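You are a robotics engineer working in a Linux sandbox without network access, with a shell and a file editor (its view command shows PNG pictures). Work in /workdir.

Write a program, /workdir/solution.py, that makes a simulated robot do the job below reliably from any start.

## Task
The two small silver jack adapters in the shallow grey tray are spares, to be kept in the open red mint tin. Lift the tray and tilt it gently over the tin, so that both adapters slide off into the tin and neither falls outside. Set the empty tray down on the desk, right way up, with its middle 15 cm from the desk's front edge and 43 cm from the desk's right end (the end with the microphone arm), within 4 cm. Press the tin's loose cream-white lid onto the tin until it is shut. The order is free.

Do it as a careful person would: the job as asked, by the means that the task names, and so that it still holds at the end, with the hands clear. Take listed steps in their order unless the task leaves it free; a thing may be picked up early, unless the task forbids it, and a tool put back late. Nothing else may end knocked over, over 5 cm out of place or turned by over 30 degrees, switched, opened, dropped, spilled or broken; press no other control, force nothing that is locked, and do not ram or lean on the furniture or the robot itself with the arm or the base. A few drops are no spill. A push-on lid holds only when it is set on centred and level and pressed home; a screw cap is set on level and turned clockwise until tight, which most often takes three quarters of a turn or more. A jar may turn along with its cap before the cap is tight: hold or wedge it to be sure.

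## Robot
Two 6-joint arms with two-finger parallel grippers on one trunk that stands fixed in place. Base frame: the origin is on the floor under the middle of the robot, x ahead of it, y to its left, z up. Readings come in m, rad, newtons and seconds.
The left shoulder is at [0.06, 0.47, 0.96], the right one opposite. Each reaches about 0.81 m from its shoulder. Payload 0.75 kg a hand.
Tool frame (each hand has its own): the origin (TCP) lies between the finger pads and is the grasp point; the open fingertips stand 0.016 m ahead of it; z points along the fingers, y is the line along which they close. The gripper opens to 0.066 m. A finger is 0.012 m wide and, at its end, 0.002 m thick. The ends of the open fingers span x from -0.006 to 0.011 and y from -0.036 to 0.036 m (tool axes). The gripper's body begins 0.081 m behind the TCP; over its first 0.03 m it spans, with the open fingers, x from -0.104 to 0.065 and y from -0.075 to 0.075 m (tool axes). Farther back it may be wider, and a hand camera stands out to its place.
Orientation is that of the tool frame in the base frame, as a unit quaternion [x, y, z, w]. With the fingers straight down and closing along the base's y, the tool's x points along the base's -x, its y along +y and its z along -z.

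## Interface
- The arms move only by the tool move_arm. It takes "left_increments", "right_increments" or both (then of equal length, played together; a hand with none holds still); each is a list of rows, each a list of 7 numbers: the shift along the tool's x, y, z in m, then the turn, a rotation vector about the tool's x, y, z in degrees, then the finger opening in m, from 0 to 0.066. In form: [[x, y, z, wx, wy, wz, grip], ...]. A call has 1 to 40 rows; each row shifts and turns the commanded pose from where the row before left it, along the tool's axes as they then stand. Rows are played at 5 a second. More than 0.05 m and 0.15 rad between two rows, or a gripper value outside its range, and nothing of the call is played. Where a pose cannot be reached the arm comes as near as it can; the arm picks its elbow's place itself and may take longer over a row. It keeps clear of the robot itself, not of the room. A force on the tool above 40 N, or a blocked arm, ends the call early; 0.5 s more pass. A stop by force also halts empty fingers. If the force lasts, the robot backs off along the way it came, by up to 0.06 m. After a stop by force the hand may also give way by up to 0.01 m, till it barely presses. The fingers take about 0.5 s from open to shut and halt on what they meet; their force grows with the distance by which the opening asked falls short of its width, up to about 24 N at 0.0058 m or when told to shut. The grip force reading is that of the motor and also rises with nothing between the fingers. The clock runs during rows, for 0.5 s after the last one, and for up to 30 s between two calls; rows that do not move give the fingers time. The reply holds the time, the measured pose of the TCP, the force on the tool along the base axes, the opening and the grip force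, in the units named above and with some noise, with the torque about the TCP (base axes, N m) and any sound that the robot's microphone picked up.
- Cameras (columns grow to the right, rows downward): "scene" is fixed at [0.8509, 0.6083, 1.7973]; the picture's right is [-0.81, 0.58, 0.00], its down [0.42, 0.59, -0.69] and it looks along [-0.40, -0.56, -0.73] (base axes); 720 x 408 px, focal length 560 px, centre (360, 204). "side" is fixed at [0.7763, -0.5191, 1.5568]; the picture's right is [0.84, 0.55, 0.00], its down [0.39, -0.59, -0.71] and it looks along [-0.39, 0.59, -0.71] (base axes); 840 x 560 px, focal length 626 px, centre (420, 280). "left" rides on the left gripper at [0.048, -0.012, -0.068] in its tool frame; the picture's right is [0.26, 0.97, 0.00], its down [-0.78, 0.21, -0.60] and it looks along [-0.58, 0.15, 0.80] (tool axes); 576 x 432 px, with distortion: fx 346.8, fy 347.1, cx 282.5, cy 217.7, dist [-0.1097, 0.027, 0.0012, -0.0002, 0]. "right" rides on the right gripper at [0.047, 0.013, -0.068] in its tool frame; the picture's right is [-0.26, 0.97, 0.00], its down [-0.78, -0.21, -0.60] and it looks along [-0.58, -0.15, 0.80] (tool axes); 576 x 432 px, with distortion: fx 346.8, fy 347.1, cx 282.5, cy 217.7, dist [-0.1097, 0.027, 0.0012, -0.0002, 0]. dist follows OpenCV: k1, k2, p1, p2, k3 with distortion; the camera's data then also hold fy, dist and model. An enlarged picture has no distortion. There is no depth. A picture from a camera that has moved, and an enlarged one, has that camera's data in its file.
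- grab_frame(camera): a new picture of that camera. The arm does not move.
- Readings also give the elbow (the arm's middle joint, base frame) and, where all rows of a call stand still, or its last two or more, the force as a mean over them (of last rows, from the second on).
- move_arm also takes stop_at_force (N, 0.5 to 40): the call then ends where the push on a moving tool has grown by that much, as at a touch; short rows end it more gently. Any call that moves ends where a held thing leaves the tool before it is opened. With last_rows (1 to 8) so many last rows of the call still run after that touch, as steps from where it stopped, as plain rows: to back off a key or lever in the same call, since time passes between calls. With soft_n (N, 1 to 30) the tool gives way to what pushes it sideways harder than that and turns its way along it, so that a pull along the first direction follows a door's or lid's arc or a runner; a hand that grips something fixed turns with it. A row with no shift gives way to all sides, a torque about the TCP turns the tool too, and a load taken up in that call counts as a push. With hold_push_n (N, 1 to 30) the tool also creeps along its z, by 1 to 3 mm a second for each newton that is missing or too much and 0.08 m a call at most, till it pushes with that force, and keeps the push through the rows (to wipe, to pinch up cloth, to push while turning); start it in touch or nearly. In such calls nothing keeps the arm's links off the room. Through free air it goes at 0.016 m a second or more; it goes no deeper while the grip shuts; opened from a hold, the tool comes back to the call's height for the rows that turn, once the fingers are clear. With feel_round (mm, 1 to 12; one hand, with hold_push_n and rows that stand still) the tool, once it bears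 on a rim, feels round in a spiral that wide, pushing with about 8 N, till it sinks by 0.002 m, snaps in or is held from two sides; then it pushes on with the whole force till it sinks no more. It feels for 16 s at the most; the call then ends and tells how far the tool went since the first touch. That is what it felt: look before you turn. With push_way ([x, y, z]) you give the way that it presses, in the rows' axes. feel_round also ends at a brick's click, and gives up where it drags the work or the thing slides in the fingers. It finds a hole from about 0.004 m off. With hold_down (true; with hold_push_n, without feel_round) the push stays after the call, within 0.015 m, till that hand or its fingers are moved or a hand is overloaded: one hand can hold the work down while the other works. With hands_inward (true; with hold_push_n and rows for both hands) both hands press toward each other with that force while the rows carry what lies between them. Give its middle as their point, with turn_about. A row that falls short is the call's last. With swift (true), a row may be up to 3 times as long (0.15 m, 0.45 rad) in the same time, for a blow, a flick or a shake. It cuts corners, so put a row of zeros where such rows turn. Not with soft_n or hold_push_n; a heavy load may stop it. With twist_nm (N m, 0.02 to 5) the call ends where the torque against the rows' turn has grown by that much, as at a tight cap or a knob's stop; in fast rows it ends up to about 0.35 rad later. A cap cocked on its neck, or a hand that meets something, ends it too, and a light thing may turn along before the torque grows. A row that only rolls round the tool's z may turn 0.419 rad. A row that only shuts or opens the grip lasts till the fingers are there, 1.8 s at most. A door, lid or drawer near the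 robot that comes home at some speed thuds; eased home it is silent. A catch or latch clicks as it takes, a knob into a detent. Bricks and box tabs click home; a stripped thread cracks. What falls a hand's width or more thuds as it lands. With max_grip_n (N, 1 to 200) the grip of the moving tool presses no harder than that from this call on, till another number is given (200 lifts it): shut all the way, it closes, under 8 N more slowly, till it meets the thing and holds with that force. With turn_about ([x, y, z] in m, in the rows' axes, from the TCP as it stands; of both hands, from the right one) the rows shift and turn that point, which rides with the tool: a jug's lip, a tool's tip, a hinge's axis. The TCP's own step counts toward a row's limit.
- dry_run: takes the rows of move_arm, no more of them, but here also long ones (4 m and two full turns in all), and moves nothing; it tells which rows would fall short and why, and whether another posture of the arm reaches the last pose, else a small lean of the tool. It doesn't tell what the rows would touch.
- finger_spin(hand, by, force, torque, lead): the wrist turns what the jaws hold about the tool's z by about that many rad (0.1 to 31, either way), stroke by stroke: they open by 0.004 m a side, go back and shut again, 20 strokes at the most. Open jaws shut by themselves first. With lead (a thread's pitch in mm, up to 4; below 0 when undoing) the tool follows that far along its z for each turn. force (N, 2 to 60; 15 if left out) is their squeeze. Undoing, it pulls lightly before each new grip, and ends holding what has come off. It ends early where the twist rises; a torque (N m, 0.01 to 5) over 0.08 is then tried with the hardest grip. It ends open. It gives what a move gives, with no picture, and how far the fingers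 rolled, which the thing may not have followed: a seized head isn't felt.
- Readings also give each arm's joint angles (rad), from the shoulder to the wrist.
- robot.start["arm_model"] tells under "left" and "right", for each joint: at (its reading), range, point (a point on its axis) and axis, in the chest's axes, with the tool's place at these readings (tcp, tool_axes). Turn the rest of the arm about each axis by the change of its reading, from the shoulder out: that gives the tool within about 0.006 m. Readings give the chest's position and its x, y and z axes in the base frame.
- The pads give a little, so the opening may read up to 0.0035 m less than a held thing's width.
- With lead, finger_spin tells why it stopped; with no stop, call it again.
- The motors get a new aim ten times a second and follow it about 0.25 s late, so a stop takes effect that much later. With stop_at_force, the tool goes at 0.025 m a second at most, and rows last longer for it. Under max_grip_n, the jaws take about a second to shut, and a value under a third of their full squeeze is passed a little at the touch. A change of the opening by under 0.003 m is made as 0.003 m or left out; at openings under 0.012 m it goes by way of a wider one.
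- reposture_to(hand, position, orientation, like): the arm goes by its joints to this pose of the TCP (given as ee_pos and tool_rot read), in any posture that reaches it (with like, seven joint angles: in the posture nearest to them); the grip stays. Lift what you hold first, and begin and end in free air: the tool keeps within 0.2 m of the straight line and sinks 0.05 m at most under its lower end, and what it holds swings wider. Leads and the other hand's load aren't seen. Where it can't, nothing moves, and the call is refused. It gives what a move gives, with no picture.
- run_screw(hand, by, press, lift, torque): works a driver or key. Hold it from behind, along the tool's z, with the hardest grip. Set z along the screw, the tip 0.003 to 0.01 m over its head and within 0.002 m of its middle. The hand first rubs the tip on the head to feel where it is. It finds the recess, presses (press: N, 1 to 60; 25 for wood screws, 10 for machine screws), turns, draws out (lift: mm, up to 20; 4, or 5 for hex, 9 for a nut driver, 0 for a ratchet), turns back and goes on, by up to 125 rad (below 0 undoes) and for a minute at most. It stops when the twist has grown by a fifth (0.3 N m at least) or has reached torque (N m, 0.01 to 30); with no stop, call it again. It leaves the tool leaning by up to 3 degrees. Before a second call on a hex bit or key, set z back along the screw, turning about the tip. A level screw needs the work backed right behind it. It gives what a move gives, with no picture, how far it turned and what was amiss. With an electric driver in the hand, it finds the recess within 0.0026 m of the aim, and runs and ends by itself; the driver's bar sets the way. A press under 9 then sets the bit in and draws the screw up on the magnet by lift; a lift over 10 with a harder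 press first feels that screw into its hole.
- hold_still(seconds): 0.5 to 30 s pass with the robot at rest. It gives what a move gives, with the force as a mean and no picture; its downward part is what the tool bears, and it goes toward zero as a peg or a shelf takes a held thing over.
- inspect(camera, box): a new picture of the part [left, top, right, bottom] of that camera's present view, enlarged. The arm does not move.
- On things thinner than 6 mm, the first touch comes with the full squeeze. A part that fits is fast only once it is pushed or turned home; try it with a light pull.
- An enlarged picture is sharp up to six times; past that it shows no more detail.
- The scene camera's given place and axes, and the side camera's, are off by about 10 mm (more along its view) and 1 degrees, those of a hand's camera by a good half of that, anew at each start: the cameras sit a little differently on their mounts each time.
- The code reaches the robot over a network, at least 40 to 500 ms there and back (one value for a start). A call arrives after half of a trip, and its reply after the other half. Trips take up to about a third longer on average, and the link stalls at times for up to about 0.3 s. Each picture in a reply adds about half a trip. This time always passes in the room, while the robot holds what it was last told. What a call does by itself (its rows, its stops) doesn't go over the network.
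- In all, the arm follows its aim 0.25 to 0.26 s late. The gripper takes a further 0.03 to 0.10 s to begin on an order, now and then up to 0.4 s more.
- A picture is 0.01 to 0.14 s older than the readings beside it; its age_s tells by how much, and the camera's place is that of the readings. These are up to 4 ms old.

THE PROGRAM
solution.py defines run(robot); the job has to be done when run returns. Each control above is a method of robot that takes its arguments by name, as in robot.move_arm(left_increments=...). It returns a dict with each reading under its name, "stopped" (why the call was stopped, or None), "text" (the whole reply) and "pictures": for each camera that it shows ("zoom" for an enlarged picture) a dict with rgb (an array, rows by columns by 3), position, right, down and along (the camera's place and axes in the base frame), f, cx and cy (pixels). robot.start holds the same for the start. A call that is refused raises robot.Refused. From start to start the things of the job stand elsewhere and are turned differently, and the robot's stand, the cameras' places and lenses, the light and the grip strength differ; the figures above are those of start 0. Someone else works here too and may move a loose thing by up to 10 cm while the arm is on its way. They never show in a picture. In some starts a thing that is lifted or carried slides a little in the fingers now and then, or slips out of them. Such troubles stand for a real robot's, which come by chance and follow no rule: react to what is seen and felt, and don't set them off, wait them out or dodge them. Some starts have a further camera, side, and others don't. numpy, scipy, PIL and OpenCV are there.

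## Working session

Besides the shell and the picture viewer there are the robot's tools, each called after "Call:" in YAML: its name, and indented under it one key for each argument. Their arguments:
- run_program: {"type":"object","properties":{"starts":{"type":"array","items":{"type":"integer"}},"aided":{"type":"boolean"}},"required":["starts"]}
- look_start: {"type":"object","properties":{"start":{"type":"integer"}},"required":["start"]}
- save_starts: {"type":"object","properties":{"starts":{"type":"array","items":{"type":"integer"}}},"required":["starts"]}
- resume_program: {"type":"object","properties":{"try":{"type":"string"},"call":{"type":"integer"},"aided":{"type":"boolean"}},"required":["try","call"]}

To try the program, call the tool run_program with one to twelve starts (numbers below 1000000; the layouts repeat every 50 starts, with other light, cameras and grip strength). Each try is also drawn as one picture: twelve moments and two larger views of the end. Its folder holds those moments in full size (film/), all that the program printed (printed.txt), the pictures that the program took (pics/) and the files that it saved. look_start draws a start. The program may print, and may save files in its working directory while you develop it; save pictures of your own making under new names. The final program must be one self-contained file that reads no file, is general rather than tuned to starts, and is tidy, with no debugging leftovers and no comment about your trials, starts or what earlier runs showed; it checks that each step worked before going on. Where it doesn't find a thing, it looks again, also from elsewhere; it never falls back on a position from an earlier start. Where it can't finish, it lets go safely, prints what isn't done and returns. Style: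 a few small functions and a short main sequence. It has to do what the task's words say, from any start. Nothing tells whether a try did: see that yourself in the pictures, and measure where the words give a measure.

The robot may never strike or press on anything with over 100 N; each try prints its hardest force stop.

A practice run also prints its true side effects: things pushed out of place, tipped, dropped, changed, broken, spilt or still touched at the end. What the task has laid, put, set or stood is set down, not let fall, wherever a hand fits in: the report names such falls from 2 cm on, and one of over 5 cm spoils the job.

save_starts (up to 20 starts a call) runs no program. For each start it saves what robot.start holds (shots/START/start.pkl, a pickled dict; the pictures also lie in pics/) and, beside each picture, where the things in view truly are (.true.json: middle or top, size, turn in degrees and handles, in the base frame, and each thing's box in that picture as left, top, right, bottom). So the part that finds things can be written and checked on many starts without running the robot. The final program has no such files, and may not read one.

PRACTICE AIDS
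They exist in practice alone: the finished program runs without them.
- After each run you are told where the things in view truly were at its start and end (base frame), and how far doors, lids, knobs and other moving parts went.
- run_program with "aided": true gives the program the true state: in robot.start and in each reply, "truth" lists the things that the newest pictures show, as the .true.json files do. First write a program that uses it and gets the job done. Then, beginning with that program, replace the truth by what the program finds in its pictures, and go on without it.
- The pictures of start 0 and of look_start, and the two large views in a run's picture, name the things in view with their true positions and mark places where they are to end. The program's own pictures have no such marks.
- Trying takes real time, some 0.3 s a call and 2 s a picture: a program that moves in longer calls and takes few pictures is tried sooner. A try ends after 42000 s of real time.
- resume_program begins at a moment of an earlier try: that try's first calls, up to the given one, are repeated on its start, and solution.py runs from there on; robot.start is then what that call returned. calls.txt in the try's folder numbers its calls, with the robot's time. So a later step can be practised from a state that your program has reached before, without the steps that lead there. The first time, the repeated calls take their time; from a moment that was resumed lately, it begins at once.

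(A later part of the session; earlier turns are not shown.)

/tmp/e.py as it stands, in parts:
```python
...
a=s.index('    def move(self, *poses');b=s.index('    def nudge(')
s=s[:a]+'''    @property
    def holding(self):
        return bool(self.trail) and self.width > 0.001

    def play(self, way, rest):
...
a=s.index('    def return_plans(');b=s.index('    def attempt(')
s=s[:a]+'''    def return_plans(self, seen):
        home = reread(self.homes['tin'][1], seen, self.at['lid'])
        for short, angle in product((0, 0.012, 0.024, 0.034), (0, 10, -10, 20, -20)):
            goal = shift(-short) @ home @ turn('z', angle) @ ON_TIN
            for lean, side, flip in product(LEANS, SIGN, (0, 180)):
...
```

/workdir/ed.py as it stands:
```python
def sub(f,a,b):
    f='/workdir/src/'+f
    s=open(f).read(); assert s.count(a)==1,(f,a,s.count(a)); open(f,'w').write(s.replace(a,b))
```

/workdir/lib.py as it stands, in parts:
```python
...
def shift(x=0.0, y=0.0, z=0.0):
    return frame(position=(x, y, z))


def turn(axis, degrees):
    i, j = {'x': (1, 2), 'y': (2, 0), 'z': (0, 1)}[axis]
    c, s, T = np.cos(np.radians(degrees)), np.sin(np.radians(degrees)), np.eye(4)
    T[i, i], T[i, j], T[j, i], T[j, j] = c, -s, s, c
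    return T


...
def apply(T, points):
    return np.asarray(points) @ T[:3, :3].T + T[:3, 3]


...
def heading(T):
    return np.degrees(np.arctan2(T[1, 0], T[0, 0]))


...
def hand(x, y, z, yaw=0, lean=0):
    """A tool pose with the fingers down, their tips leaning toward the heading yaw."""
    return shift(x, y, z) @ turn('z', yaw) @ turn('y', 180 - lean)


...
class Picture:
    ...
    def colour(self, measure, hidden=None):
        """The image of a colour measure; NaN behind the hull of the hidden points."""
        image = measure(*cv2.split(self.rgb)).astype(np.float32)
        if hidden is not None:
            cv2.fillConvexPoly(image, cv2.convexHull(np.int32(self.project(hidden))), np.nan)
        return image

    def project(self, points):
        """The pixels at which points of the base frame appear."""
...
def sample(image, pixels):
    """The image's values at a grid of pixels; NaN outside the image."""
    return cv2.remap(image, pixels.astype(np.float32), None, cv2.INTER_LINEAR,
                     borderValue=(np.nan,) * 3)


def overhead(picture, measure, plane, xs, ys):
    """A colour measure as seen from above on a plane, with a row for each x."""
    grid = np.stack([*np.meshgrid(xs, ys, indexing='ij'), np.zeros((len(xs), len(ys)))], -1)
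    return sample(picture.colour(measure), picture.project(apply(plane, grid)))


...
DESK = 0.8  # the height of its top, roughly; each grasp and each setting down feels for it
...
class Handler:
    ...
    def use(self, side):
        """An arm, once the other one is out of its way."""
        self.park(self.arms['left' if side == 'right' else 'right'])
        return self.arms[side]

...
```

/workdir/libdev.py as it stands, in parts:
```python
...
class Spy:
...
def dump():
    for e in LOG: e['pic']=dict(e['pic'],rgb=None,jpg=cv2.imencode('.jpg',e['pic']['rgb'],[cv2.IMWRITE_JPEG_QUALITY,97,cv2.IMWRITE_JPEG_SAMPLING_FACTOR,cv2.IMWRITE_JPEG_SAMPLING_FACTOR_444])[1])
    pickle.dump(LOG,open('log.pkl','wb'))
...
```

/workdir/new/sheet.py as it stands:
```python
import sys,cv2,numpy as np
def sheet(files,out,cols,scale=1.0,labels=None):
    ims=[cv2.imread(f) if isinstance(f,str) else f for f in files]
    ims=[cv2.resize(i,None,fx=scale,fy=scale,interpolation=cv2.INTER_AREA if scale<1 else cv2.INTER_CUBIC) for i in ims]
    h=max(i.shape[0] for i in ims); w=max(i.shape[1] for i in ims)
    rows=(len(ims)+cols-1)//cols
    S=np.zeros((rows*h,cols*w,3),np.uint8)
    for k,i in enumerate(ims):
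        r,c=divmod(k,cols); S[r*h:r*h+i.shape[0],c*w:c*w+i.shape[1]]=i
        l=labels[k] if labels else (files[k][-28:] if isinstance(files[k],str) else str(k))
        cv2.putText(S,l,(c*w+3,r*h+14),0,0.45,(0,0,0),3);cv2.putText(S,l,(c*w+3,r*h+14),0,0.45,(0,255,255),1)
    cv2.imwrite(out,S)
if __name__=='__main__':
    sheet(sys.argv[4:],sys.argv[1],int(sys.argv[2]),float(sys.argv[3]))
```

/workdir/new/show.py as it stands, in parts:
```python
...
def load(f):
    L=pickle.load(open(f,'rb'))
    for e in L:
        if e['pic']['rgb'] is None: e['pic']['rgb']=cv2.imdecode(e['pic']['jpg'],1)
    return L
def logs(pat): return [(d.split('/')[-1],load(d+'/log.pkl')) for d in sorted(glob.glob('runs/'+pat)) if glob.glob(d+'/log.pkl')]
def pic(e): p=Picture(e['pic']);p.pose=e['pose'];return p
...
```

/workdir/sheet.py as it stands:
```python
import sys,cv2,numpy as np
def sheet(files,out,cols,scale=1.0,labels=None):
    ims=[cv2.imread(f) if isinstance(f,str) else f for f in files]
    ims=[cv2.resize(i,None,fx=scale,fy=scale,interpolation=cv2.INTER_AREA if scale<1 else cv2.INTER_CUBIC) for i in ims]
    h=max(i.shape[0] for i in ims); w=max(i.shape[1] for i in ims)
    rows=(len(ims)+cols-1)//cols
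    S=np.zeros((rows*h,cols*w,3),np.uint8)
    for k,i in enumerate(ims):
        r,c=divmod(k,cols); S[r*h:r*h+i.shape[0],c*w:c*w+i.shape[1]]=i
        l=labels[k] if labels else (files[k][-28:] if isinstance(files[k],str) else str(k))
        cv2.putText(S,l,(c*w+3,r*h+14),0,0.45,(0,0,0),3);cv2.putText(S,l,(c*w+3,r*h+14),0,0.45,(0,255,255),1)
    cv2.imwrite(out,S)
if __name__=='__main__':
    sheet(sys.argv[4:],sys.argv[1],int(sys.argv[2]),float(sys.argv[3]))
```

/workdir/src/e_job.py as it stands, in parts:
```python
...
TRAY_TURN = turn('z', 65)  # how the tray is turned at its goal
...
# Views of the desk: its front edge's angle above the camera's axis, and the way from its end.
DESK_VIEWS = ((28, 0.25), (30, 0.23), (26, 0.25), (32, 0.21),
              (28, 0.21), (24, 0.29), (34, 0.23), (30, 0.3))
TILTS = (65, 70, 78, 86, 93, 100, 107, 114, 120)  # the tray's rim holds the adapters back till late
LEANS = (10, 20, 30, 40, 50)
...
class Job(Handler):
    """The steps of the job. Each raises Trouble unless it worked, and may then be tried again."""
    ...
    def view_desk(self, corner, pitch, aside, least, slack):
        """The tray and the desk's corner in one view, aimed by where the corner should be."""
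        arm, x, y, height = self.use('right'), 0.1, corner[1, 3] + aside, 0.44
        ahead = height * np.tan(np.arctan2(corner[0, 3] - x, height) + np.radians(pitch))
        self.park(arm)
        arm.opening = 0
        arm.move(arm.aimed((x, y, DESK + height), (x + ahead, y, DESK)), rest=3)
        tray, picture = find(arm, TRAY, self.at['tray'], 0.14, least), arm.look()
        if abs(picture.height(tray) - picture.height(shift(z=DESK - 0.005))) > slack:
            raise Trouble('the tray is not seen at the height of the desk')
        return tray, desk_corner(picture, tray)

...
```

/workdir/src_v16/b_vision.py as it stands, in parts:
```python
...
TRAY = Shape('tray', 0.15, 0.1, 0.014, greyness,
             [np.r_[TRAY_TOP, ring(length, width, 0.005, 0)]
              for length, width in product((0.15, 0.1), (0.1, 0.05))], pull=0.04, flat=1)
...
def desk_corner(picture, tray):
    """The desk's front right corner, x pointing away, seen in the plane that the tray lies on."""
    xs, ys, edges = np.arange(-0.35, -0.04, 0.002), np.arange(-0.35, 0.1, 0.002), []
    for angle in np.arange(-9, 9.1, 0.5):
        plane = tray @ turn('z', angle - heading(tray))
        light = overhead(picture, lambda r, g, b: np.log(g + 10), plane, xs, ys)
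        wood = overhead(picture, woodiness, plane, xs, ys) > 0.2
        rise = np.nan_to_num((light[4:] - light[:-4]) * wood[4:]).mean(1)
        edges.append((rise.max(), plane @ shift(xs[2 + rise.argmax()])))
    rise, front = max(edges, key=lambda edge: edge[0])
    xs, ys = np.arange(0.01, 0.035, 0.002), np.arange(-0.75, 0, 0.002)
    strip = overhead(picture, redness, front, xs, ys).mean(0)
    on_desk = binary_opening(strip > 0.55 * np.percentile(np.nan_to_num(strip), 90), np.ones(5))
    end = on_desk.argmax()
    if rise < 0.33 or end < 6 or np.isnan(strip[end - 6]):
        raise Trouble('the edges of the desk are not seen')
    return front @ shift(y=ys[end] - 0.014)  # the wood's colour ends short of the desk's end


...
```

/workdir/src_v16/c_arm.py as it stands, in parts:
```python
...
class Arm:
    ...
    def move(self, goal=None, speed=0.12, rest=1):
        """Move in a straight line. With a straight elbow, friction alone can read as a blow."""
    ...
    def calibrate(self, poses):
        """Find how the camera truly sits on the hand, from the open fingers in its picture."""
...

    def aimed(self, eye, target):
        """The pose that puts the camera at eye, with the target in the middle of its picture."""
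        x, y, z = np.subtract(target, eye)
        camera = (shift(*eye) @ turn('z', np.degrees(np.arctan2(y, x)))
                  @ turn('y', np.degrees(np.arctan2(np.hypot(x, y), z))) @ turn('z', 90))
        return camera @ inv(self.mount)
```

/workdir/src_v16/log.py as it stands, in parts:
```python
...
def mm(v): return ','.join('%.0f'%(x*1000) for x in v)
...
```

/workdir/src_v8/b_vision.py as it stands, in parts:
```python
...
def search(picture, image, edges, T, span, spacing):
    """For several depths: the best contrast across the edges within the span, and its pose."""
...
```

```bash
cd /workdir && cat > e1.py <<'E'
from ed import sub
sub('e_job.py', """DESK_VIEWS = ((28, 0.25), (30, 0.23), (26, 0.25), (32, 0.21),
              (28, 0.21), (24, 0.29), (34, 0.23), (30, 0.3))
""", """DESK_VIEWS = ((23, 0.21), (26, 0.25), (20, 0.22), (28, 0.23),
              (18, 0.19), (24, 0.27), (31, 0.25), (25, 0.18))
DESK_ROLL = turn('z', 22)  # of the camera, to bring the tray above the fingers in its picture
""")
sub('e_job.py', """self.use('right'), 0.1, corner[1, 3] + aside, 0.44
""", """self.use('right'), 0.11, corner[1, 3] + aside, 0.42
""")
sub('e_job.py', """        arm.move(arm.aimed((x, y, DESK + height), (x + ahead, y, DESK)), rest=3)
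""", """        arm.move(arm.aimed((x, y, DESK + height), (x + ahead, y, DESK), DESK_ROLL), rest=3)
""")
sub('c_arm.py', """    def aimed(self, eye, target):""", """    def aimed(self, eye, target, roll=np.eye(4)):""")
sub('c_arm.py', """        return camera @ inv(self.mount)
""", """        return camera @ roll @ inv(self.mount)
""")
sub('b_vision.py', """np.arange(-0.35, 0.1, 0.002), []""", """np.arange(-0.48, 0.1, 0.002), []""")
sub('b_vision.py', """        rise = np.nan_to_num((light[4:] - light[:-4]) * wood[4:]).mean(1)
""", """        rise = (light[4:] - light[:-4]) * wood[4:]
        rise = np.nansum(rise, 1) / np.maximum(np.isfinite(rise).sum(1), 0.4 * len(ys))
""")
E
python3 e1.py; cat > src/exp24.py <<'E'
exec(open('src/log.py').read()) if False else None
E
cat src/log.py > src/exp24.py; cat >> src/exp24.py <<'E'
def run(robot):
    try:
        job=Job(Spy(robot));arm=job.arms['right']
        job.arms['left'].move(hand(0.29,0.21,1.08,-20,5))
        arm.calibrate(hand(x,-0.21,1.08,-20,5) for x in (0.19,0.23,0.15))
        job.search(arm,TRAY,0.25,shift(0.45,-0.13,DESK)@TRAY_TURN)
        corner=shift(-0.16,-0.54)@job.at['tray'];res=[]
        for view in DESK_VIEWS[:4]:
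            try:
                tray,corner=job.view_desk(corner,*view,0.65,0.013)
                res.append(mm((inv(corner)@tray)[:2,3]-[.16,.55]))
            except Trouble as t: res.append(str(t)[:22])
        print(res)
    finally: dump()
E
./mk.sh exp24
```

```text
(no output)
```

Call:
run_program:
  starts: [330,326,71,135,100,319,90,310]
  aided: true

```text
start 330: the program ran to its end; ended at 75 s after 31 calls; force stops 0; side effects: none; picture: runs/084_start330/film.png
truly, at the start (base frame, m): badge blank tray middle [0.4, -0.13, 0.807], turned -90.0 degrees; mint tin middle [0.47, 0.031, 0.835], turned -11.0 degrees; jack adapter middle [0.4, -0.146, 0.809], turned -90.0 degrees; jack adapter middle [0.409, -0.121, 0.809], turned -90.0 degrees; studio desk top [0.42, 0.04, 0.8], turned -90.0 degrees; microphone boom middle [0.422, -0.286, 1.223], turned to 45.0 degrees (shut -5.0, open 45.0); mint tin lid middle [0.4, 0.15, 0.806], turned -90.0 degrees; gate pedal footswitch middle [0.566, -0.142, 0.847], slid to -0.0 (shut 0.0, open 0.004); preamp power switch middle [0.632, -0.24, 0.911], turned to 38.0 degrees (shut 0.0, open 38.0); headphones middle [0.421, 0.394, 0.842], turned -70.0 degrees; preamp phantom switch middle [0.632, -0.285, 0.902], turned to -0.0 degrees (shut 0.0, open 38.0); chorus pedal footswitch middle [0.596, -0.067, 0.847], slid to -0.0 (shut 0.0, open 0.004); gate pedal middle [0.6, -0.145, 0.82], turned -95.0 degrees; preamp pad switch middle [0.632, -0.33, 0.902], turned to -0.0 degrees (shut 0.0, open 38.0); gate pedal depth knob middle [0.633, -0.163, 0.848], turned to 108.0 degrees (shut 0.0, open 270.0); gate pedal level knob middle [0.635, -0.133, 0.848], turned to 108.0 degrees (shut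 0.0, open 270.0)
truly, at the end (base frame, m): badge blank tray middle [0.4, -0.13, 0.807], turned -90.0 degrees; mint tin middle [0.47, 0.031, 0.835], turned -11.0 degrees; jack adapter middle [0.4, -0.146, 0.809], turned -90.0 degrees; jack adapter middle [0.409, -0.121, 0.809], turned -90.0 degrees; studio desk top [0.42, 0.04, 0.8], turned -90.0 degrees; headphones middle [0.421, 0.394, 0.842], turned -70.0 degrees; microphone arm middle [0.294, -0.579, 0.965], turned to -20.0 degrees (shut -20.0, open 80.0); mint tin lid middle [0.4, 0.15, 0.806], turned -90.0 degrees; microphone boom middle [0.422, -0.286, 1.223], turned to 45.0 degrees (shut -5.0, open 45.0); headphone lead middle [0.396, 0.573, 0.808]; monitor controller mono switch middle [0.632, 0.405, 0.868], turned to -0.0 degrees (shut 0.0, open 38.0)
truly, parts that move: microphone boom turns from -5 (shut) to 45 (open) degrees: 45 at the start, 45 to 45 on the way, 45 at the end; gate pedal footswitch slides from 0 (shut) to 4 (open) mm: -0 at the start, -0 to -0 on the way, -0 at the end; preamp power switch turns from 0 (shut) to 38 (open) degrees: 38 at the start, 38 to 38 on the way, 38 at the end; preamp phantom switch turns from 0 (shut) to 38 (open) degrees: -0 at the start, -0 to -0 on the way, -0 at the end; chorus pedal footswitch slides from 0 (shut) to 4 (open) mm: -0 at the start, -0 to -0 on the way, -0 at the end; preamp pad switch turns from 0 (shut) to 38 (open) degrees: -0 at the start, -0 to -0 on the way, -0 at the end; gate pedal depth knob turns from 0 (shut) to 270 (open) degrees: 108 at the start, 108 to 108 on the way, 108 at the end; gate pedal level knob turns from 0 (shut) to 270 (open) degrees: 108 at the start, 108 to 108 on the way, 108 at the end
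['the tray is not seen s', '2,-0', 'the tray is not seen s', '4,-2']

start 326: the program ran to its end; ended at 55 s after 29 calls; force stops 0; side effects: none; picture: runs/084_start326/film.png
truly, at the start (base frame, m): badge blank tray middle [0.45, -0.13, 0.807], turned -90.0 degrees; mint tin middle [0.365, 0.042, 0.835], turned -153.0 degrees; jack adapter middle [0.45, -0.146, 0.809], turned -90.0 degrees; jack adapter middle [0.459, -0.121, 0.809], turned -90.0 degrees; studio desk top [0.47, 0.04, 0.8], turned -90.0 degrees; microphone boom middle [0.472, -0.286, 1.223], turned to 45.0 degrees (shut -5.0, open 45.0); mint tin lid middle [0.45, 0.15, 0.806], turned -90.0 degrees; headphones middle [0.471, 0.394, 0.842], turned -70.0 degrees; gate pedal footswitch middle [0.616, -0.142, 0.847], slid to -0.0 (shut 0.0, open 0.004)
truly, at the end (base frame, m): badge blank tray middle [0.45, -0.13, 0.807], turned -90.0 degrees; mint tin middle [0.365, 0.042, 0.835], turned -153.0 degrees; jack adapter middle [0.45, -0.146, 0.809], turned -90.0 degrees; jack adapter middle [0.459, -0.121, 0.809], turned -90.0 degrees; studio desk top [0.47, 0.04, 0.8], turned -90.0 degrees; headphones middle [0.471, 0.394, 0.842], turned -70.0 degrees; microphone arm middle [0.344, -0.579, 0.965], turned to -20.0 degrees (shut -20.0, open 80.0); mint tin lid middle [0.45, 0.15, 0.806], turned -90.0 degrees; microphone boom middle [0.472, -0.286, 1.223], turned to 45.0 degrees (shut -5.0, open 45.0); headphone lead middle [0.446, 0.573, 0.808]; computer keyboard middle [0.359, 0.12, 0.667], turned -90.0 degrees
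truly, parts that move: microphone boom turns from -5 (shut) to 45 (open) degrees: 45 at the start, 45 to 45 on the way, 45 at the end; gate pedal footswitch slides from 0 (shut) to 4 (open) mm: -0 at the start, -0 to -0 on the way, -0 at the end; microphone arm turns from -20 (shut) to 80 (open) degrees: -20 at the start, -20 to -20 on the way, -20 at the end; right arrow key slides from 0 (shut) to 2 (open) mm: -0 at the start, -0 to -0 on the way, -0 at the end; down arrow key slides from 0 (shut) to 2 (open) mm: -0 at the start, -0 to -0 on the way, -0 at the end; function key slides from 0 (shut) to 2 (open) mm: -0 at the start, -0 to -0 on the way, -0 at the end; v key slides from 0 (shut) to 2 (open) mm: -0 at the start, -0 to -0 on the way, -0 at the end; c key slides from 0 (shut) to 2 (open) mm: -0 at the start, -0 to -0 on the way, -0 at the end
['the tray is not seen s', '2,-0', '-0,-2', '2,-0']

start 71: the program ran to its end; ended at 56 s after 28 calls; force stops 0; side effects: none; picture: runs/084_start71/film.png
truly, at the start (base frame, m): badge blank tray middle [0.45, -0.13, 0.807], turned -90.0 degrees; mint tin middle [0.562, -0.034, 0.835], turned -47.0 degrees; jack adapter middle [0.45, -0.146, 0.809], turned -90.0 degrees; jack adapter middle [0.459, -0.121, 0.809], turned -90.0 degrees; studio desk top [0.47, 0.04, 0.8], turned -90.0 degrees; microphone boom middle [0.472, -0.286, 1.223], turned to 45.0 degrees (shut -5.0, open 45.0); mint tin lid middle [0.45, 0.15, 0.806], turned -90.0 degrees; headphones middle [0.471, 0.394, 0.842], turned -70.0 degrees
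truly, at the end (base frame, m): badge blank tray middle [0.45, -0.13, 0.807], turned -90.0 degrees; mint tin middle [0.562, -0.034, 0.835], turned -47.0 degrees; jack adapter middle [0.45, -0.146, 0.809], turned -90.0 degrees; jack adapter middle [0.459, -0.121, 0.809], turned -90.0 degrees; studio desk top [0.47, 0.04, 0.8], turned -90.0 degrees; headphones middle [0.471, 0.394, 0.842], turned -70.0 degrees; microphone arm middle [0.344, -0.579, 0.965], turned to -20.0 degrees (shut -20.0, open 80.0); mint tin lid middle [0.45, 0.15, 0.806], turned -90.0 degrees; microphone boom middle [0.472, -0.286, 1.223], turned to 45.0 degrees (shut -5.0, open 45.0); headphone lead middle [0.446, 0.573, 0.808]; computer keyboard middle [0.359, 0.12, 0.667], turned -90.0 degrees
truly, parts that move: microphone boom turns from -5 (shut) to 45 (open) degrees: 45 at the start, 45 to 45 on the way, 45 at the end; microphone arm turns from -20 (shut) to 80 (open) degrees: -20 at the start, -20 to -20 on the way, -20 at the end; right control key slides from 0 (shut) to 2 (open) mm: -0 at the start, -0 to -0 on the way, -0 at the end; right shift key slides from 0 (shut) to 2 (open) mm: -0 at the start, -0 to -0 on the way, -0 at the end; right arrow key slides from 0 (shut) to 2 (open) mm: -0 at the start, -0 to -0 on the way, -0 at the end; down arrow key slides from 0 (shut) to 2 (open) mm: -0 at the start, -0 to -0 on the way, -0 at the end; up arrow key slides from 0 (shut) to 2 (open) mm: -0 at the start, -0 to -0 on the way, -0 at the end; left arrow key slides from 0 (shut) to 2 (open) mm: -0 at the start, -0 to -0 on the way, -0 at the end
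['2,-0', '2,-0', 'the tray is not seen s', '2,2']

start 135: the program ran to its end; ended at 56 s after 27 calls; force stops 0; side effects: none; picture: runs/084_start135/film.png
truly, at the start (base frame, m): badge blank tray middle [0.5, -0.18, 0.807], turned -90.0 degrees; mint tin middle [0.412, 0.052, 0.835], turned -95.0 degrees; jack adapter middle [0.5, -0.196, 0.809], turned -90.0 degrees; jack adapter middle [0.509, -0.171, 0.809], turned -90.0 degrees; studio desk top [0.52, -0.01, 0.8], turned -90.0 degrees; microphone boom middle [0.522, -0.336, 1.223], turned to 45.0 degrees (shut -5.0, open 45.0); mint tin lid middle [0.5, 0.1, 0.806], turned -90.0 degrees; headphones middle [0.521, 0.345, 0.842], turned -70.0 degrees
truly, at the end (base frame, m): badge blank tray middle [0.5, -0.18, 0.807], turned -90.0 degrees; mint tin middle [0.412, 0.052, 0.835], turned -95.0 degrees; jack adapter middle [0.5, -0.196, 0.809], turned -90.0 degrees; jack adapter middle [0.509, -0.171, 0.809], turned -90.0 degrees; studio desk top [0.52, -0.01, 0.8], turned -90.0 degrees; headphones middle [0.521, 0.345, 0.842], turned -70.0 degrees; microphone arm middle [0.395, -0.629, 0.965], turned to -20.0 degrees (shut -20.0, open 80.0); left control key middle [0.367, 0.236, 0.678], slid to -0.0 (shut 0.0, open 0.002); left alt key middle [0.367, 0.207, 0.678], slid to -0.0 (shut 0.0, open 0.002); function key middle [0.367, 0.182, 0.678], slid to -0.0 (shut 0.0, open 0.002); microphone boom middle [0.522, -0.336, 1.223], turned to 45.0 degrees (shut -5.0, open 45.0); mint tin lid middle [0.5, 0.1, 0.806], turned -90.0 degrees; headphone lead middle [0.495, 0.523, 0.808]; space bar middle [0.367, 0.11, 0.678], slid to -0.0 (shut 0.0, open 0.002)
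truly, parts that move: microphone boom turns from -5 (shut) to 45 (open) degrees: 45 at the start, 45 to 45 on the way, 45 at the end; left alt key slides from 0 (shut) to 2 (open) mm: -0 at the start, -0 to -0 on the way, -0 at the end; function key slides from 0 (shut) to 2 (open) mm: -0 at the start, -0 to -0 on the way, -0 at the end; left control key slides from 0 (shut) to 2 (open) mm: -0 at the start, -0 to -0 on the way, -0 at the end; space bar slides from 0 (shut) to 2 (open) mm: -0 at the start, -0 to -0 on the way, -0 at the end; right alt key slides from 0 (shut) to 2 (open) mm: -0 at the start, -0 to -0 on the way, -0 at the end; n key slides from 0 (shut) to 2 (open) mm: -0 at the start, -0 to -0 on the way, -0 at the end; m key slides from 0 (shut) to 2 (open) mm: -0 at the start, -0 to -0 on the way, -0 at the end
['2,2', '-0,4', '2,2', '2,2']

start 100: the program ran to its end; ended at 60 s after 27 calls; force stops 0; side effects: none; picture: runs/084_start100/film.png
truly, at the start (base frame, m): badge blank tray middle [0.5, -0.18, 0.807], turned -90.0 degrees; mint tin middle [0.623, 0.044, 0.835], turned 93.0 degrees; jack adapter middle [0.5, -0.196, 0.809], turned -90.0 degrees; jack adapter middle [0.509, -0.171, 0.809], turned -90.0 degrees; studio desk top [0.52, -0.01, 0.8], turned -90.0 degrees; microphone boom middle [0.522, -0.336, 1.223], turned to 45.0 degrees (shut -5.0, open 45.0); mint tin lid middle [0.5, 0.1, 0.806], turned -90.0 degrees; headphones middle [0.521, 0.345, 0.842], turned -70.0 degrees
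truly, at the end (base frame, m): badge blank tray middle [0.5, -0.18, 0.807], turned -90.0 degrees; mint tin middle [0.623, 0.044, 0.835], turned 93.0 degrees; jack adapter middle [0.5, -0.196, 0.809], turned -90.0 degrees; jack adapter middle [0.509, -0.171, 0.809], turned -90.0 degrees; studio desk top [0.52, -0.01, 0.8], turned -90.0 degrees; headphones middle [0.521, 0.345, 0.842], turned -70.0 degrees; microphone arm middle [0.395, -0.629, 0.965], turned to -20.0 degrees (shut -20.0, open 80.0); left control key middle [0.367, 0.236, 0.678], slid to -0.0 (shut 0.0, open 0.002); left alt key middle [0.367, 0.207, 0.678], slid to -0.0 (shut 0.0, open 0.002); function key middle [0.367, 0.182, 0.678], slid to -0.0 (shut 0.0, open 0.002); microphone boom middle [0.522, -0.336, 1.223], turned to 45.0 degrees (shut -5.0, open 45.0); mint tin lid middle [0.5, 0.1, 0.806], turned -90.0 degrees; headphone lead middle [0.495, 0.523, 0.808]; space bar middle [0.367, 0.11, 0.678], slid to -0.0 (shut 0.0, open 0.002)
truly, parts that move: microphone boom turns from -5 (shut) to 45 (open) degrees: 45 at the start, 45 to 45 on the way, 45 at the end; left alt key slides from 0 (shut) to 2 (open) mm: -0 at the start, -0 to -0 on the way, -0 at the end; function key slides from 0 (shut) to 2 (open) mm: -0 at the start, -0 to -0 on the way, -0 at the end; left control key slides from 0 (shut) to 2 (open) mm: -0 at the start, -0 to -0 on the way, -0 at the end; space bar slides from 0 (shut) to 2 (open) mm: -0 at the start, -0 to -0 on the way, -0 at the end; right alt key slides from 0 (shut) to 2 (open) mm: -0 at the start, -0 to -0 on the way, -0 at the end; full stop key slides from 0 (shut) to 2 (open) mm: -0 at the start, -0 to -0 on the way, -0 at the end; slash key slides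 from 0 (shut) to 2 (open) mm: -0 at the start, -0 to -0 on the way, -0 at the end
['2,2', '-0,2', '-0,2', '-2,4']

start 319: the program ran to its end; ended at 71 s after 31 calls; force stops 0; side effects: none; picture: runs/084_start319/film.png
truly, at the start (base frame, m): badge blank tray middle [0.45, -0.13, 0.807], turned -90.0 degrees; mint tin middle [0.354, 0.059, 0.835], turned 120.0 degrees; jack adapter middle [0.45, -0.146, 0.809], turned -90.0 degrees; jack adapter middle [0.459, -0.121, 0.809], turned -90.0 degrees; studio desk top [0.47, 0.04, 0.8], turned -90.0 degrees; microphone boom middle [0.472, -0.286, 1.223], turned to 45.0 degrees (shut -5.0, open 45.0); mint tin lid middle [0.45, 0.15, 0.806], turned -90.0 degrees; headphones middle [0.471, 0.395, 0.842], turned -70.0 degrees; gate pedal footswitch middle [0.616, -0.142, 0.847], slid to -0.0 (shut 0.0, open 0.004)
truly, at the end (base frame, m): badge blank tray middle [0.45, -0.13, 0.807], turned -90.0 degrees; mint tin middle [0.354, 0.059, 0.835], turned 120.0 degrees; jack adapter middle [0.45, -0.146, 0.809], turned -90.0 degrees; jack adapter middle [0.459, -0.121, 0.809], turned -90.0 degrees; studio desk top [0.47, 0.04, 0.8], turned -90.0 degrees; headphones middle [0.471, 0.395, 0.842], turned -70.0 degrees; microphone arm middle [0.345, -0.579, 0.965], turned to -20.0 degrees (shut -20.0, open 80.0); microphone boom middle [0.472, -0.286, 1.223], turned to 45.0 degrees (shut -5.0, open 45.0); mint tin lid middle [0.45, 0.15, 0.806], turned -90.0 degrees; headphone lead middle [0.445, 0.573, 0.808]; computer keyboard middle [0.359, 0.12, 0.667], turned -90.0 degrees
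truly, parts that move: microphone boom turns from -5 (shut) to 45 (open) degrees: 45 at the start, 45 to 45 on the way, 45 at the end; gate pedal footswitch slides from 0 (shut) to 4 (open) mm: -0 at the start, -0 to -0 on the way, -0 at the end; microphone arm turns from -20 (shut) to 80 (open) degrees: -20 at the start, -20 to -20 on the way, -20 at the end; function key slides from 0 (shut) to 2 (open) mm: -0 at the start, -0 to -0 on the way, -0 at the end; left alt key slides from 0 (shut) to 2 (open) mm: -0 at the start, -0 to -0 on the way, -0 at the end; c key slides from 0 (shut) to 2 (open) mm: -0 at the start, -0 to -0 on the way, -0 at the end; v key slides from 0 (shut) to 2 (open) mm: -0 at the start, -0 to -0 on the way, -0 at the end; x key slides from 0 (shut) to 2 (open) mm: -0 at the start, -0 to -0 on the way, -0 at the end
['the tray is not seen s', '2,-2', 'the tray is not seen s', '6,12']

start 90: the program ran to its end; ended at 52 s after 27 calls; force stops 0; side effects: none; picture: runs/084_start90/film.png
truly, at the start (base frame, m): badge blank tray middle [0.5, -0.18, 0.807], turned -90.0 degrees; mint tin middle [0.408, -0.095, 0.835], turned 86.0 degrees; jack adapter middle [0.5, -0.196, 0.809], turned -90.0 degrees; jack adapter middle [0.509, -0.171, 0.809], turned -90.0 degrees; studio desk top [0.52, -0.01, 0.8], turned -90.0 degrees; microphone boom middle [0.522, -0.336, 1.223], turned to 45.0 degrees (shut -5.0, open 45.0); headphones middle [0.521, 0.345, 0.842], turned -70.0 degrees; headphone lead middle [0.495, 0.523, 0.808]; microphone arm middle [0.395, -0.629, 0.965], turned to -20.0 degrees (shut -20.0, open 80.0); monitor controller source dial middle [0.735, 0.47, 0.867], turned to 0.0 degrees (shut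 0.0, open 150.0); monitor controller mute switch middle [0.732, 0.4, 0.868], turned to -0.0 degrees (shut 0.0, open 38.0); monitor controller volume knob middle [0.733, 0.56, 0.862], turned to 108.0 degrees (shut 0.0, open 270.0); monitor controller mono switch middle [0.732, 0.355, 0.868], turned to -0.0 degrees (shut 0.0, open 38.0)
truly, at the end (base frame, m): badge blank tray middle [0.5, -0.18, 0.807], turned -90.0 degrees; mint tin middle [0.408, -0.095, 0.835], turned 86.0 degrees; jack adapter middle [0.5, -0.196, 0.809], turned -90.0 degrees; jack adapter middle [0.509, -0.171, 0.809], turned -90.0 degrees; studio desk top [0.52, -0.01, 0.8], turned -90.0 degrees; headphones middle [0.521, 0.345, 0.842], turned -70.0 degrees; microphone arm middle [0.395, -0.629, 0.965], turned to -20.0 degrees (shut -20.0, open 80.0); left control key middle [0.367, 0.236, 0.678], slid to -0.0 (shut 0.0, open 0.002); left alt key middle [0.367, 0.207, 0.678], slid to -0.0 (shut 0.0, open 0.002); left shift key middle [0.391, 0.235, 0.678], slid to -0.0 (shut 0.0, open 0.002); function key middle [0.367, 0.182, 0.678], slid to -0.0 (shut 0.0, open 0.002); z key middle [0.391, 0.21, 0.678], slid to -0.0 (shut 0.0, open 0.002); caps lock key middle [0.412, 0.237, 0.678], slid to -0.0 (shut 0.0, open 0.002); x key middle [0.391, 0.19, 0.678], slid to -0.0 (shut 0.0, open 0.002); mint tin lid middle [0.5, 0.1, 0.806], turned -90.0 degrees; a key middle [0.412, 0.215, 0.678], slid to -0.0 (shut 0.0, open 0.002)
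truly, parts that move: microphone boom turns from -5 (shut) to 45 (open) degrees: 45 at the start, 45 to 45 on the way, 45 at the end; microphone arm turns from -20 (shut) to 80 (open) degrees: -20 at the start, -20 to -20 on the way, -20 at the end; monitor controller source dial turns from 0 (shut) to 150 (open) degrees: 0 at the start, 0 to 0 on the way, 0 at the end; monitor controller mute switch turns from 0 (shut) to 38 (open) degrees: -0 at the start, -0 to -0 on the way, -0 at the end; monitor controller volume knob turns from 0 (shut) to 270 (open) degrees: 108 at the start, 108 to 108 on the way, 108 at the end; monitor controller mono switch turns from 0 (shut) to 38 (open) degrees: -0 at the start, -0 to -0 on the way, -0 at the end; left alt key slides from 0 (shut) to 2 (open) mm: -0 at the start, -0 to -0 on the way, -0 at the end; left control key slides from 0 (shut) to 2 (open) mm: -0 at the start, -0 to -0 on the way, -0 at the end
['4,2', '2,4', '2,4', '2,4']

start 310: the program ran to its end; ended at 59 s after 27 calls; force stops 0; side effects: none; picture: runs/084_start310/film.png
truly, at the start (base frame, m): badge blank tray middle [0.4, -0.13, 0.807], turned -90.0 degrees; mint tin middle [0.321, 0.052, 0.835], turned 168.0 degrees; jack adapter middle [0.4, -0.146, 0.809], turned -90.0 degrees; jack adapter middle [0.409, -0.121, 0.809], turned -90.0 degrees; studio desk top [0.42, 0.04, 0.8], turned -90.0 degrees; microphone boom middle [0.422, -0.286, 1.223], turned to 45.0 degrees (shut -5.0, open 45.0); mint tin lid middle [0.4, 0.15, 0.806], turned -90.0 degrees; gate pedal footswitch middle [0.566, -0.142, 0.847], slid to -0.0 (shut 0.0, open 0.004); headphones middle [0.421, 0.395, 0.842], turned -70.0 degrees; chorus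 pedal footswitch middle [0.596, -0.067, 0.847], slid to -0.0 (shut 0.0, open 0.004); preamp power switch middle [0.632, -0.239, 0.911], turned to 38.0 degrees (shut 0.0, open 38.0); full stop key middle [0.291, 0.104, 0.678], slid to -0.0 (shut 0.0, open 0.002); comma key middle [0.291, 0.123, 0.678], slid to -0.0 (shut 0.0, open 0.002); slash key middle [0.291, 0.084, 0.678], slid to -0.0 (shut 0.0, open 0.002); m key middle [0.291, 0.143, 0.678], slid to -0.0 (shut 0.0, open 0.002)
truly, at the end (base frame, m): badge blank tray middle [0.4, -0.13, 0.807], turned -90.0 degrees; mint tin middle [0.321, 0.052, 0.835], turned 168.0 degrees; jack adapter middle [0.4, -0.146, 0.809], turned -90.0 degrees; jack adapter middle [0.409, -0.121, 0.809], turned -90.0 degrees; studio desk top [0.42, 0.04, 0.8], turned -90.0 degrees; headphones middle [0.421, 0.395, 0.842], turned -70.0 degrees; microphone arm middle [0.295, -0.579, 0.965], turned to -20.0 degrees (shut -20.0, open 80.0); mint tin lid middle [0.4, 0.15, 0.806], turned -90.0 degrees; microphone boom middle [0.422, -0.286, 1.223], turned to 45.0 degrees (shut -5.0, open 45.0); left shift key middle [0.291, 0.285, 0.678], slid to -0.0 (shut 0.0, open 0.002); z key middle [0.291, 0.26, 0.678], slid to -0.0 (shut 0.0, open 0.002); x key middle [0.291, 0.24, 0.678], slid to -0.0 (shut 0.0, open 0.002); c key middle [0.291, 0.221, 0.678], slid to -0.0 (shut 0.0, open 0.002); v key middle [0.291, 0.201, 0.678], slid to -0.0 (shut 0.0, open 0.002); b key middle [0.291, 0.182, 0.678], slid to -0.0 (shut 0.0, open 0.002); n key middle [0.291, 0.162, 0.678], slid to -0.0 (shut 0.0, open 0.002)
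truly, parts that move: microphone boom turns from -5 (shut) to 45 (open) degrees: 45 at the start, 45 to 45 on the way, 45 at the end; gate pedal footswitch slides from 0 (shut) to 4 (open) mm: -0 at the start, -0 to -0 on the way, -0 at the end; chorus pedal footswitch slides from 0 (shut) to 4 (open) mm: -0 at the start, -0 to -0 on the way, -0 at the end; preamp power switch turns from 0 (shut) to 38 (open) degrees: 38 at the start, 38 to 38 on the way, 38 at the end; full stop key slides from 0 (shut) to 2 (open) mm: -0 at the start, -0 to -0 on the way, -0 at the end; comma key slides from 0 (shut) to 2 (open) mm: -0 at the start, -0 to -0 on the way, -0 at the end; slash key slides from 0 (shut) to 2 (open) mm: -0 at the start, -0 to -0 on the way, -0 at the end; m key slides from 0 (shut) to 2 (open) mm: -0 at the start, -0 to -0 on the way, -0 at the end
['2,-0', '4,-2', '2,-0', '6,-2']
```

```bash
cd /workdir && cat > t170.py <<'E'
from show import *
import os
ims=[];lab=[]
for s in (330,319,135,90):
    d=f'runs/084_start{s}/pics/';fs=sorted(f for f in os.listdir(d) if f.endswith('_right.png'))[3:]
    keep_=[];last=None
    for f in fs:
        im=cv2.imread(d+f)
        if last is None or np.abs(im.astype(int)-last).mean()>8: keep_.append(im);lab.append(f'{s} {f[:3]}')
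        last=im.astype(int)
    ims+=keep_[:4];lab=lab[:len(ims)]
sheet(ims,'v/a.png',4,0.62,lab)
for n,L in logs('084_*'):
    r=[]
    for e in L:
        if e['tag']=='desk':
            p=pic(e);tray=e['T'];xs,ys=np.arange(-0.35,-0.04,0.002),np.arange(-0.48,0.1,0.002);best=[]
            for angle in np.arange(-9,9.1,0.5):
                plane=tray@turn('z',angle-heading(tray))
                light=overhead(p,lambda r,g,b:np.log(g+10),plane,xs,ys);wood=overhead(p,woodiness,plane,xs,ys)>.2
                rise=(light[4:]-light[:-4])*wood[4:];c=np.isfinite(rise).sum(1);rise=np.nansum(rise,1)/np.maximum(c,.4*len(ys))
                k=rise.argmax();other=rise[np.abs(np.arange(len(rise))-k)>12].max()
                best.append((rise[k],c[k]/len(ys),other))
            r.append('%.2f(%.2f;%.2f)'%max(best))
    print(n,r)
E
python3 t170.py
```

```text
084_start100 ['0.92(0.99;0.56)', '0.85(0.68;0.54)', '0.91(0.90;0.51)', '0.81(0.60;0.57)']
084_start135 ['0.85(0.47;0.37)', '0.94(0.62;0.53)', '0.99(0.82;0.51)', '0.87(0.49;0.43)']
084_start310 ['0.73(0.87;0.41)', '0.69(0.74;0.31)', '0.63(1.00;0.40)', '0.68(0.61;0.29)']
084_start319 ['0.94(0.79;0.39)', '0.80(0.52;0.27)']
084_start326 ['0.90(0.72;0.35)', '0.83(1.00;0.50)', '0.85(0.67;0.30)']
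084_start330 ['0.49(0.64;0.11)', '0.54(0.66;0.27)']
084_start71 ['0.77(0.68;0.27)', '0.80(0.85;0.37)', '0.77(0.63;0.22)']
084_start90 ['0.83(0.46;0.42)', '0.85(0.57;0.48)', '0.94(0.75;0.49)', '0.80(0.45;0.42)']
```

View /workdir/v/a.png

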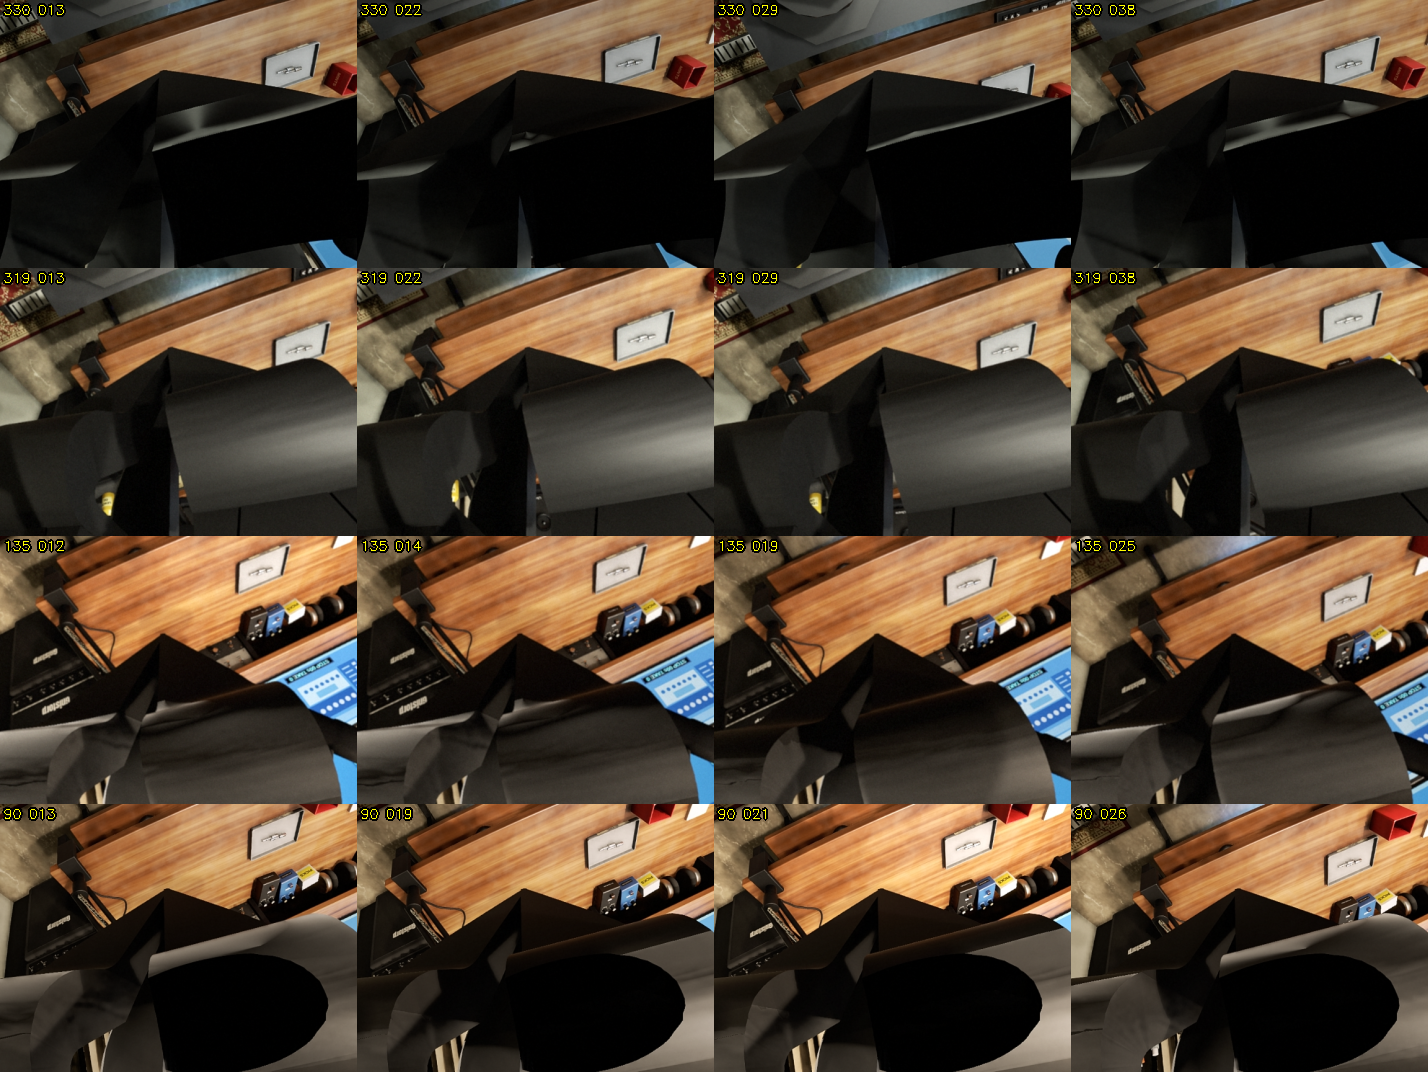

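```bash
cd /workdir && cat > t171.py <<'E'
from show import *
D=pickle.load(open('desks.pkl','rb'))
E=[('old',o['start'],e) for o in D for e in o['desk'][-1:]]+[('new',n,e) for n,L in logs('084_*') for e in L if e['tag']=='desk']
xs,ys=np.arange(-0.35,-0.04,0.002),np.arange(-0.48,0.1,0.002);out=[]
for kind,n,e in E:
    if e['pic']['rgb'] is None: e['pic']['rgb']=cv2.imdecode(e['pic']['jpg'],1)
    p=pic(e);tray=e['T'];R=[]
    li,wo=p.colour(lambda r,g,b:np.log(g+10)),p.colour(woodiness)
    for angle in np.arange(-9,9.1,0.5):
        plane=tray@turn('z',angle-heading(tray))
        grid=np.stack([*np.meshgrid(xs,ys,indexing='ij'),np.zeros((len(xs),len(ys)))],-1);u=p.project(apply(plane,grid))
        light,wood=sample(li,u),sample(wo,u)>.2
        rise=(light[4:]-light[:-4])*wood[4:];R.append(np.nansum(rise,1)/np.maximum(np.isfinite(rise).sum(1),.4*len(ys)))
    R=np.array(R);x=xs[2:-2];m=R.max(0)
    out.append((kind,n,x[m.argmax()],m.max(),m[x<-.195].max(),x[x<-.195][m[x<-.195].argmax()],m[x>-.125].max(),x[m>.33].max() if (m>.33).any() else np.nan))
for kind in('old','new'):
    A=np.array([o[2:] for o in out if o[0]==kind]);print(kind,len(A),'x, true, outer, x outer, inner, innermost');print(np.nanpercentile(A,[0,5,50,95,100],axis=0).round(3),'ratio',(A[:,2]/A[:,1]).max())
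E
timeout 550 python3 t171.py
```

```text
old 101 x, true, outer, x outer, inner, innermost
[[-0.204  0.419  0.077 -0.23   0.083 -0.156]
 [-0.162  0.649  0.124 -0.222  0.112 -0.154]
 [-0.162  0.865  0.247 -0.198  0.133 -0.152]
 [-0.158  0.988  0.446 -0.196  0.217 -0.146]
 [-0.158  1.003  0.749 -0.196  0.276 -0.132]] ratio 1.0
new 26 x, true, outer, x outer, inner, innermost
[[-0.166  0.491  0.221 -0.222  0.101 -0.154]
 [-0.165  0.566  0.24  -0.221  0.112 -0.152]
 [-0.162  0.829  0.396 -0.208  0.155 -0.148]
 [-0.16   0.938  0.668 -0.196  0.431 -0.113]
 [-0.158  0.989  0.676 -0.196  0.465 -0.112]] ratio 0.7332684652146901
```

```bash
cd /workdir && cat >> t171.py <<'E'
bad=[i for i,o in enumerate(out) if o[4]/o[3]>.66 or o[6]>.3];ims=[];lab=[]
for i in bad:
    print(out[i][1],np.round(out[i][2:],3));e=E[i][2];p=pic(e);plane=e['T']@turn('z',-heading(e['T']))
    X,Y=np.arange(-.3,0,.001),np.arange(-.62,.12,.001)
    u=p.project(apply(plane,np.stack([*np.meshgrid(X,Y,indexing='ij'),np.zeros((len(X),len(Y)))],-1)))
    ims.append(cv2.remap(bgr(e),u.astype(np.float32),None,cv2.INTER_LINEAR,borderValue=(255,0,255)));lab.append(str(out[i][1]))
ims=ims[:12]+[ims[0]*0]*(-len(ims[:12])%2)
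for im,l in zip(ims,lab): cv2.putText(im,l,(5,290),0,.6,(0,255,0),2)
cv2.imwrite('v/a.png',cv2.resize(np.vstack([np.hstack(ims[k:k+2]) for k in range(0,len(ims),2)]),None,fx=.8,fy=.8))
E
timeout 550 python3 t171.py | tail -14
```

```text
79 [-0.162  0.924  0.633 -0.208  0.107 -0.152]
90 [-0.162  0.918  0.749 -0.222  0.146 -0.154]
215 [-0.204  0.481  0.481 -0.204  0.13  -0.152]
084_start100 [-0.162  0.922  0.676 -0.218  0.215 -0.15 ]
084_start100 [-0.16   0.854  0.602 -0.218  0.193 -0.148]
084_start100 [-0.162  0.908  0.654 -0.218  0.202 -0.15 ]
084_start100 [-0.158  0.812  0.572 -0.222  0.343 -0.124]
084_start135 [-0.162  0.85   0.402 -0.22   0.39  -0.118]
084_start135 [-0.16   0.938  0.558 -0.21   0.303 -0.13 ]
084_start135 [-0.162  0.865  0.461 -0.22   0.367 -0.12 ]
084_start90 [-0.164  0.828  0.45  -0.222  0.465 -0.112]
084_start90 [-0.162  0.845  0.581 -0.22   0.31  -0.128]
084_start90 [-0.162  0.936  0.673 -0.212  0.161 -0.144]
084_start90 [-0.162  0.804  0.477 -0.196  0.444 -0.112]
```

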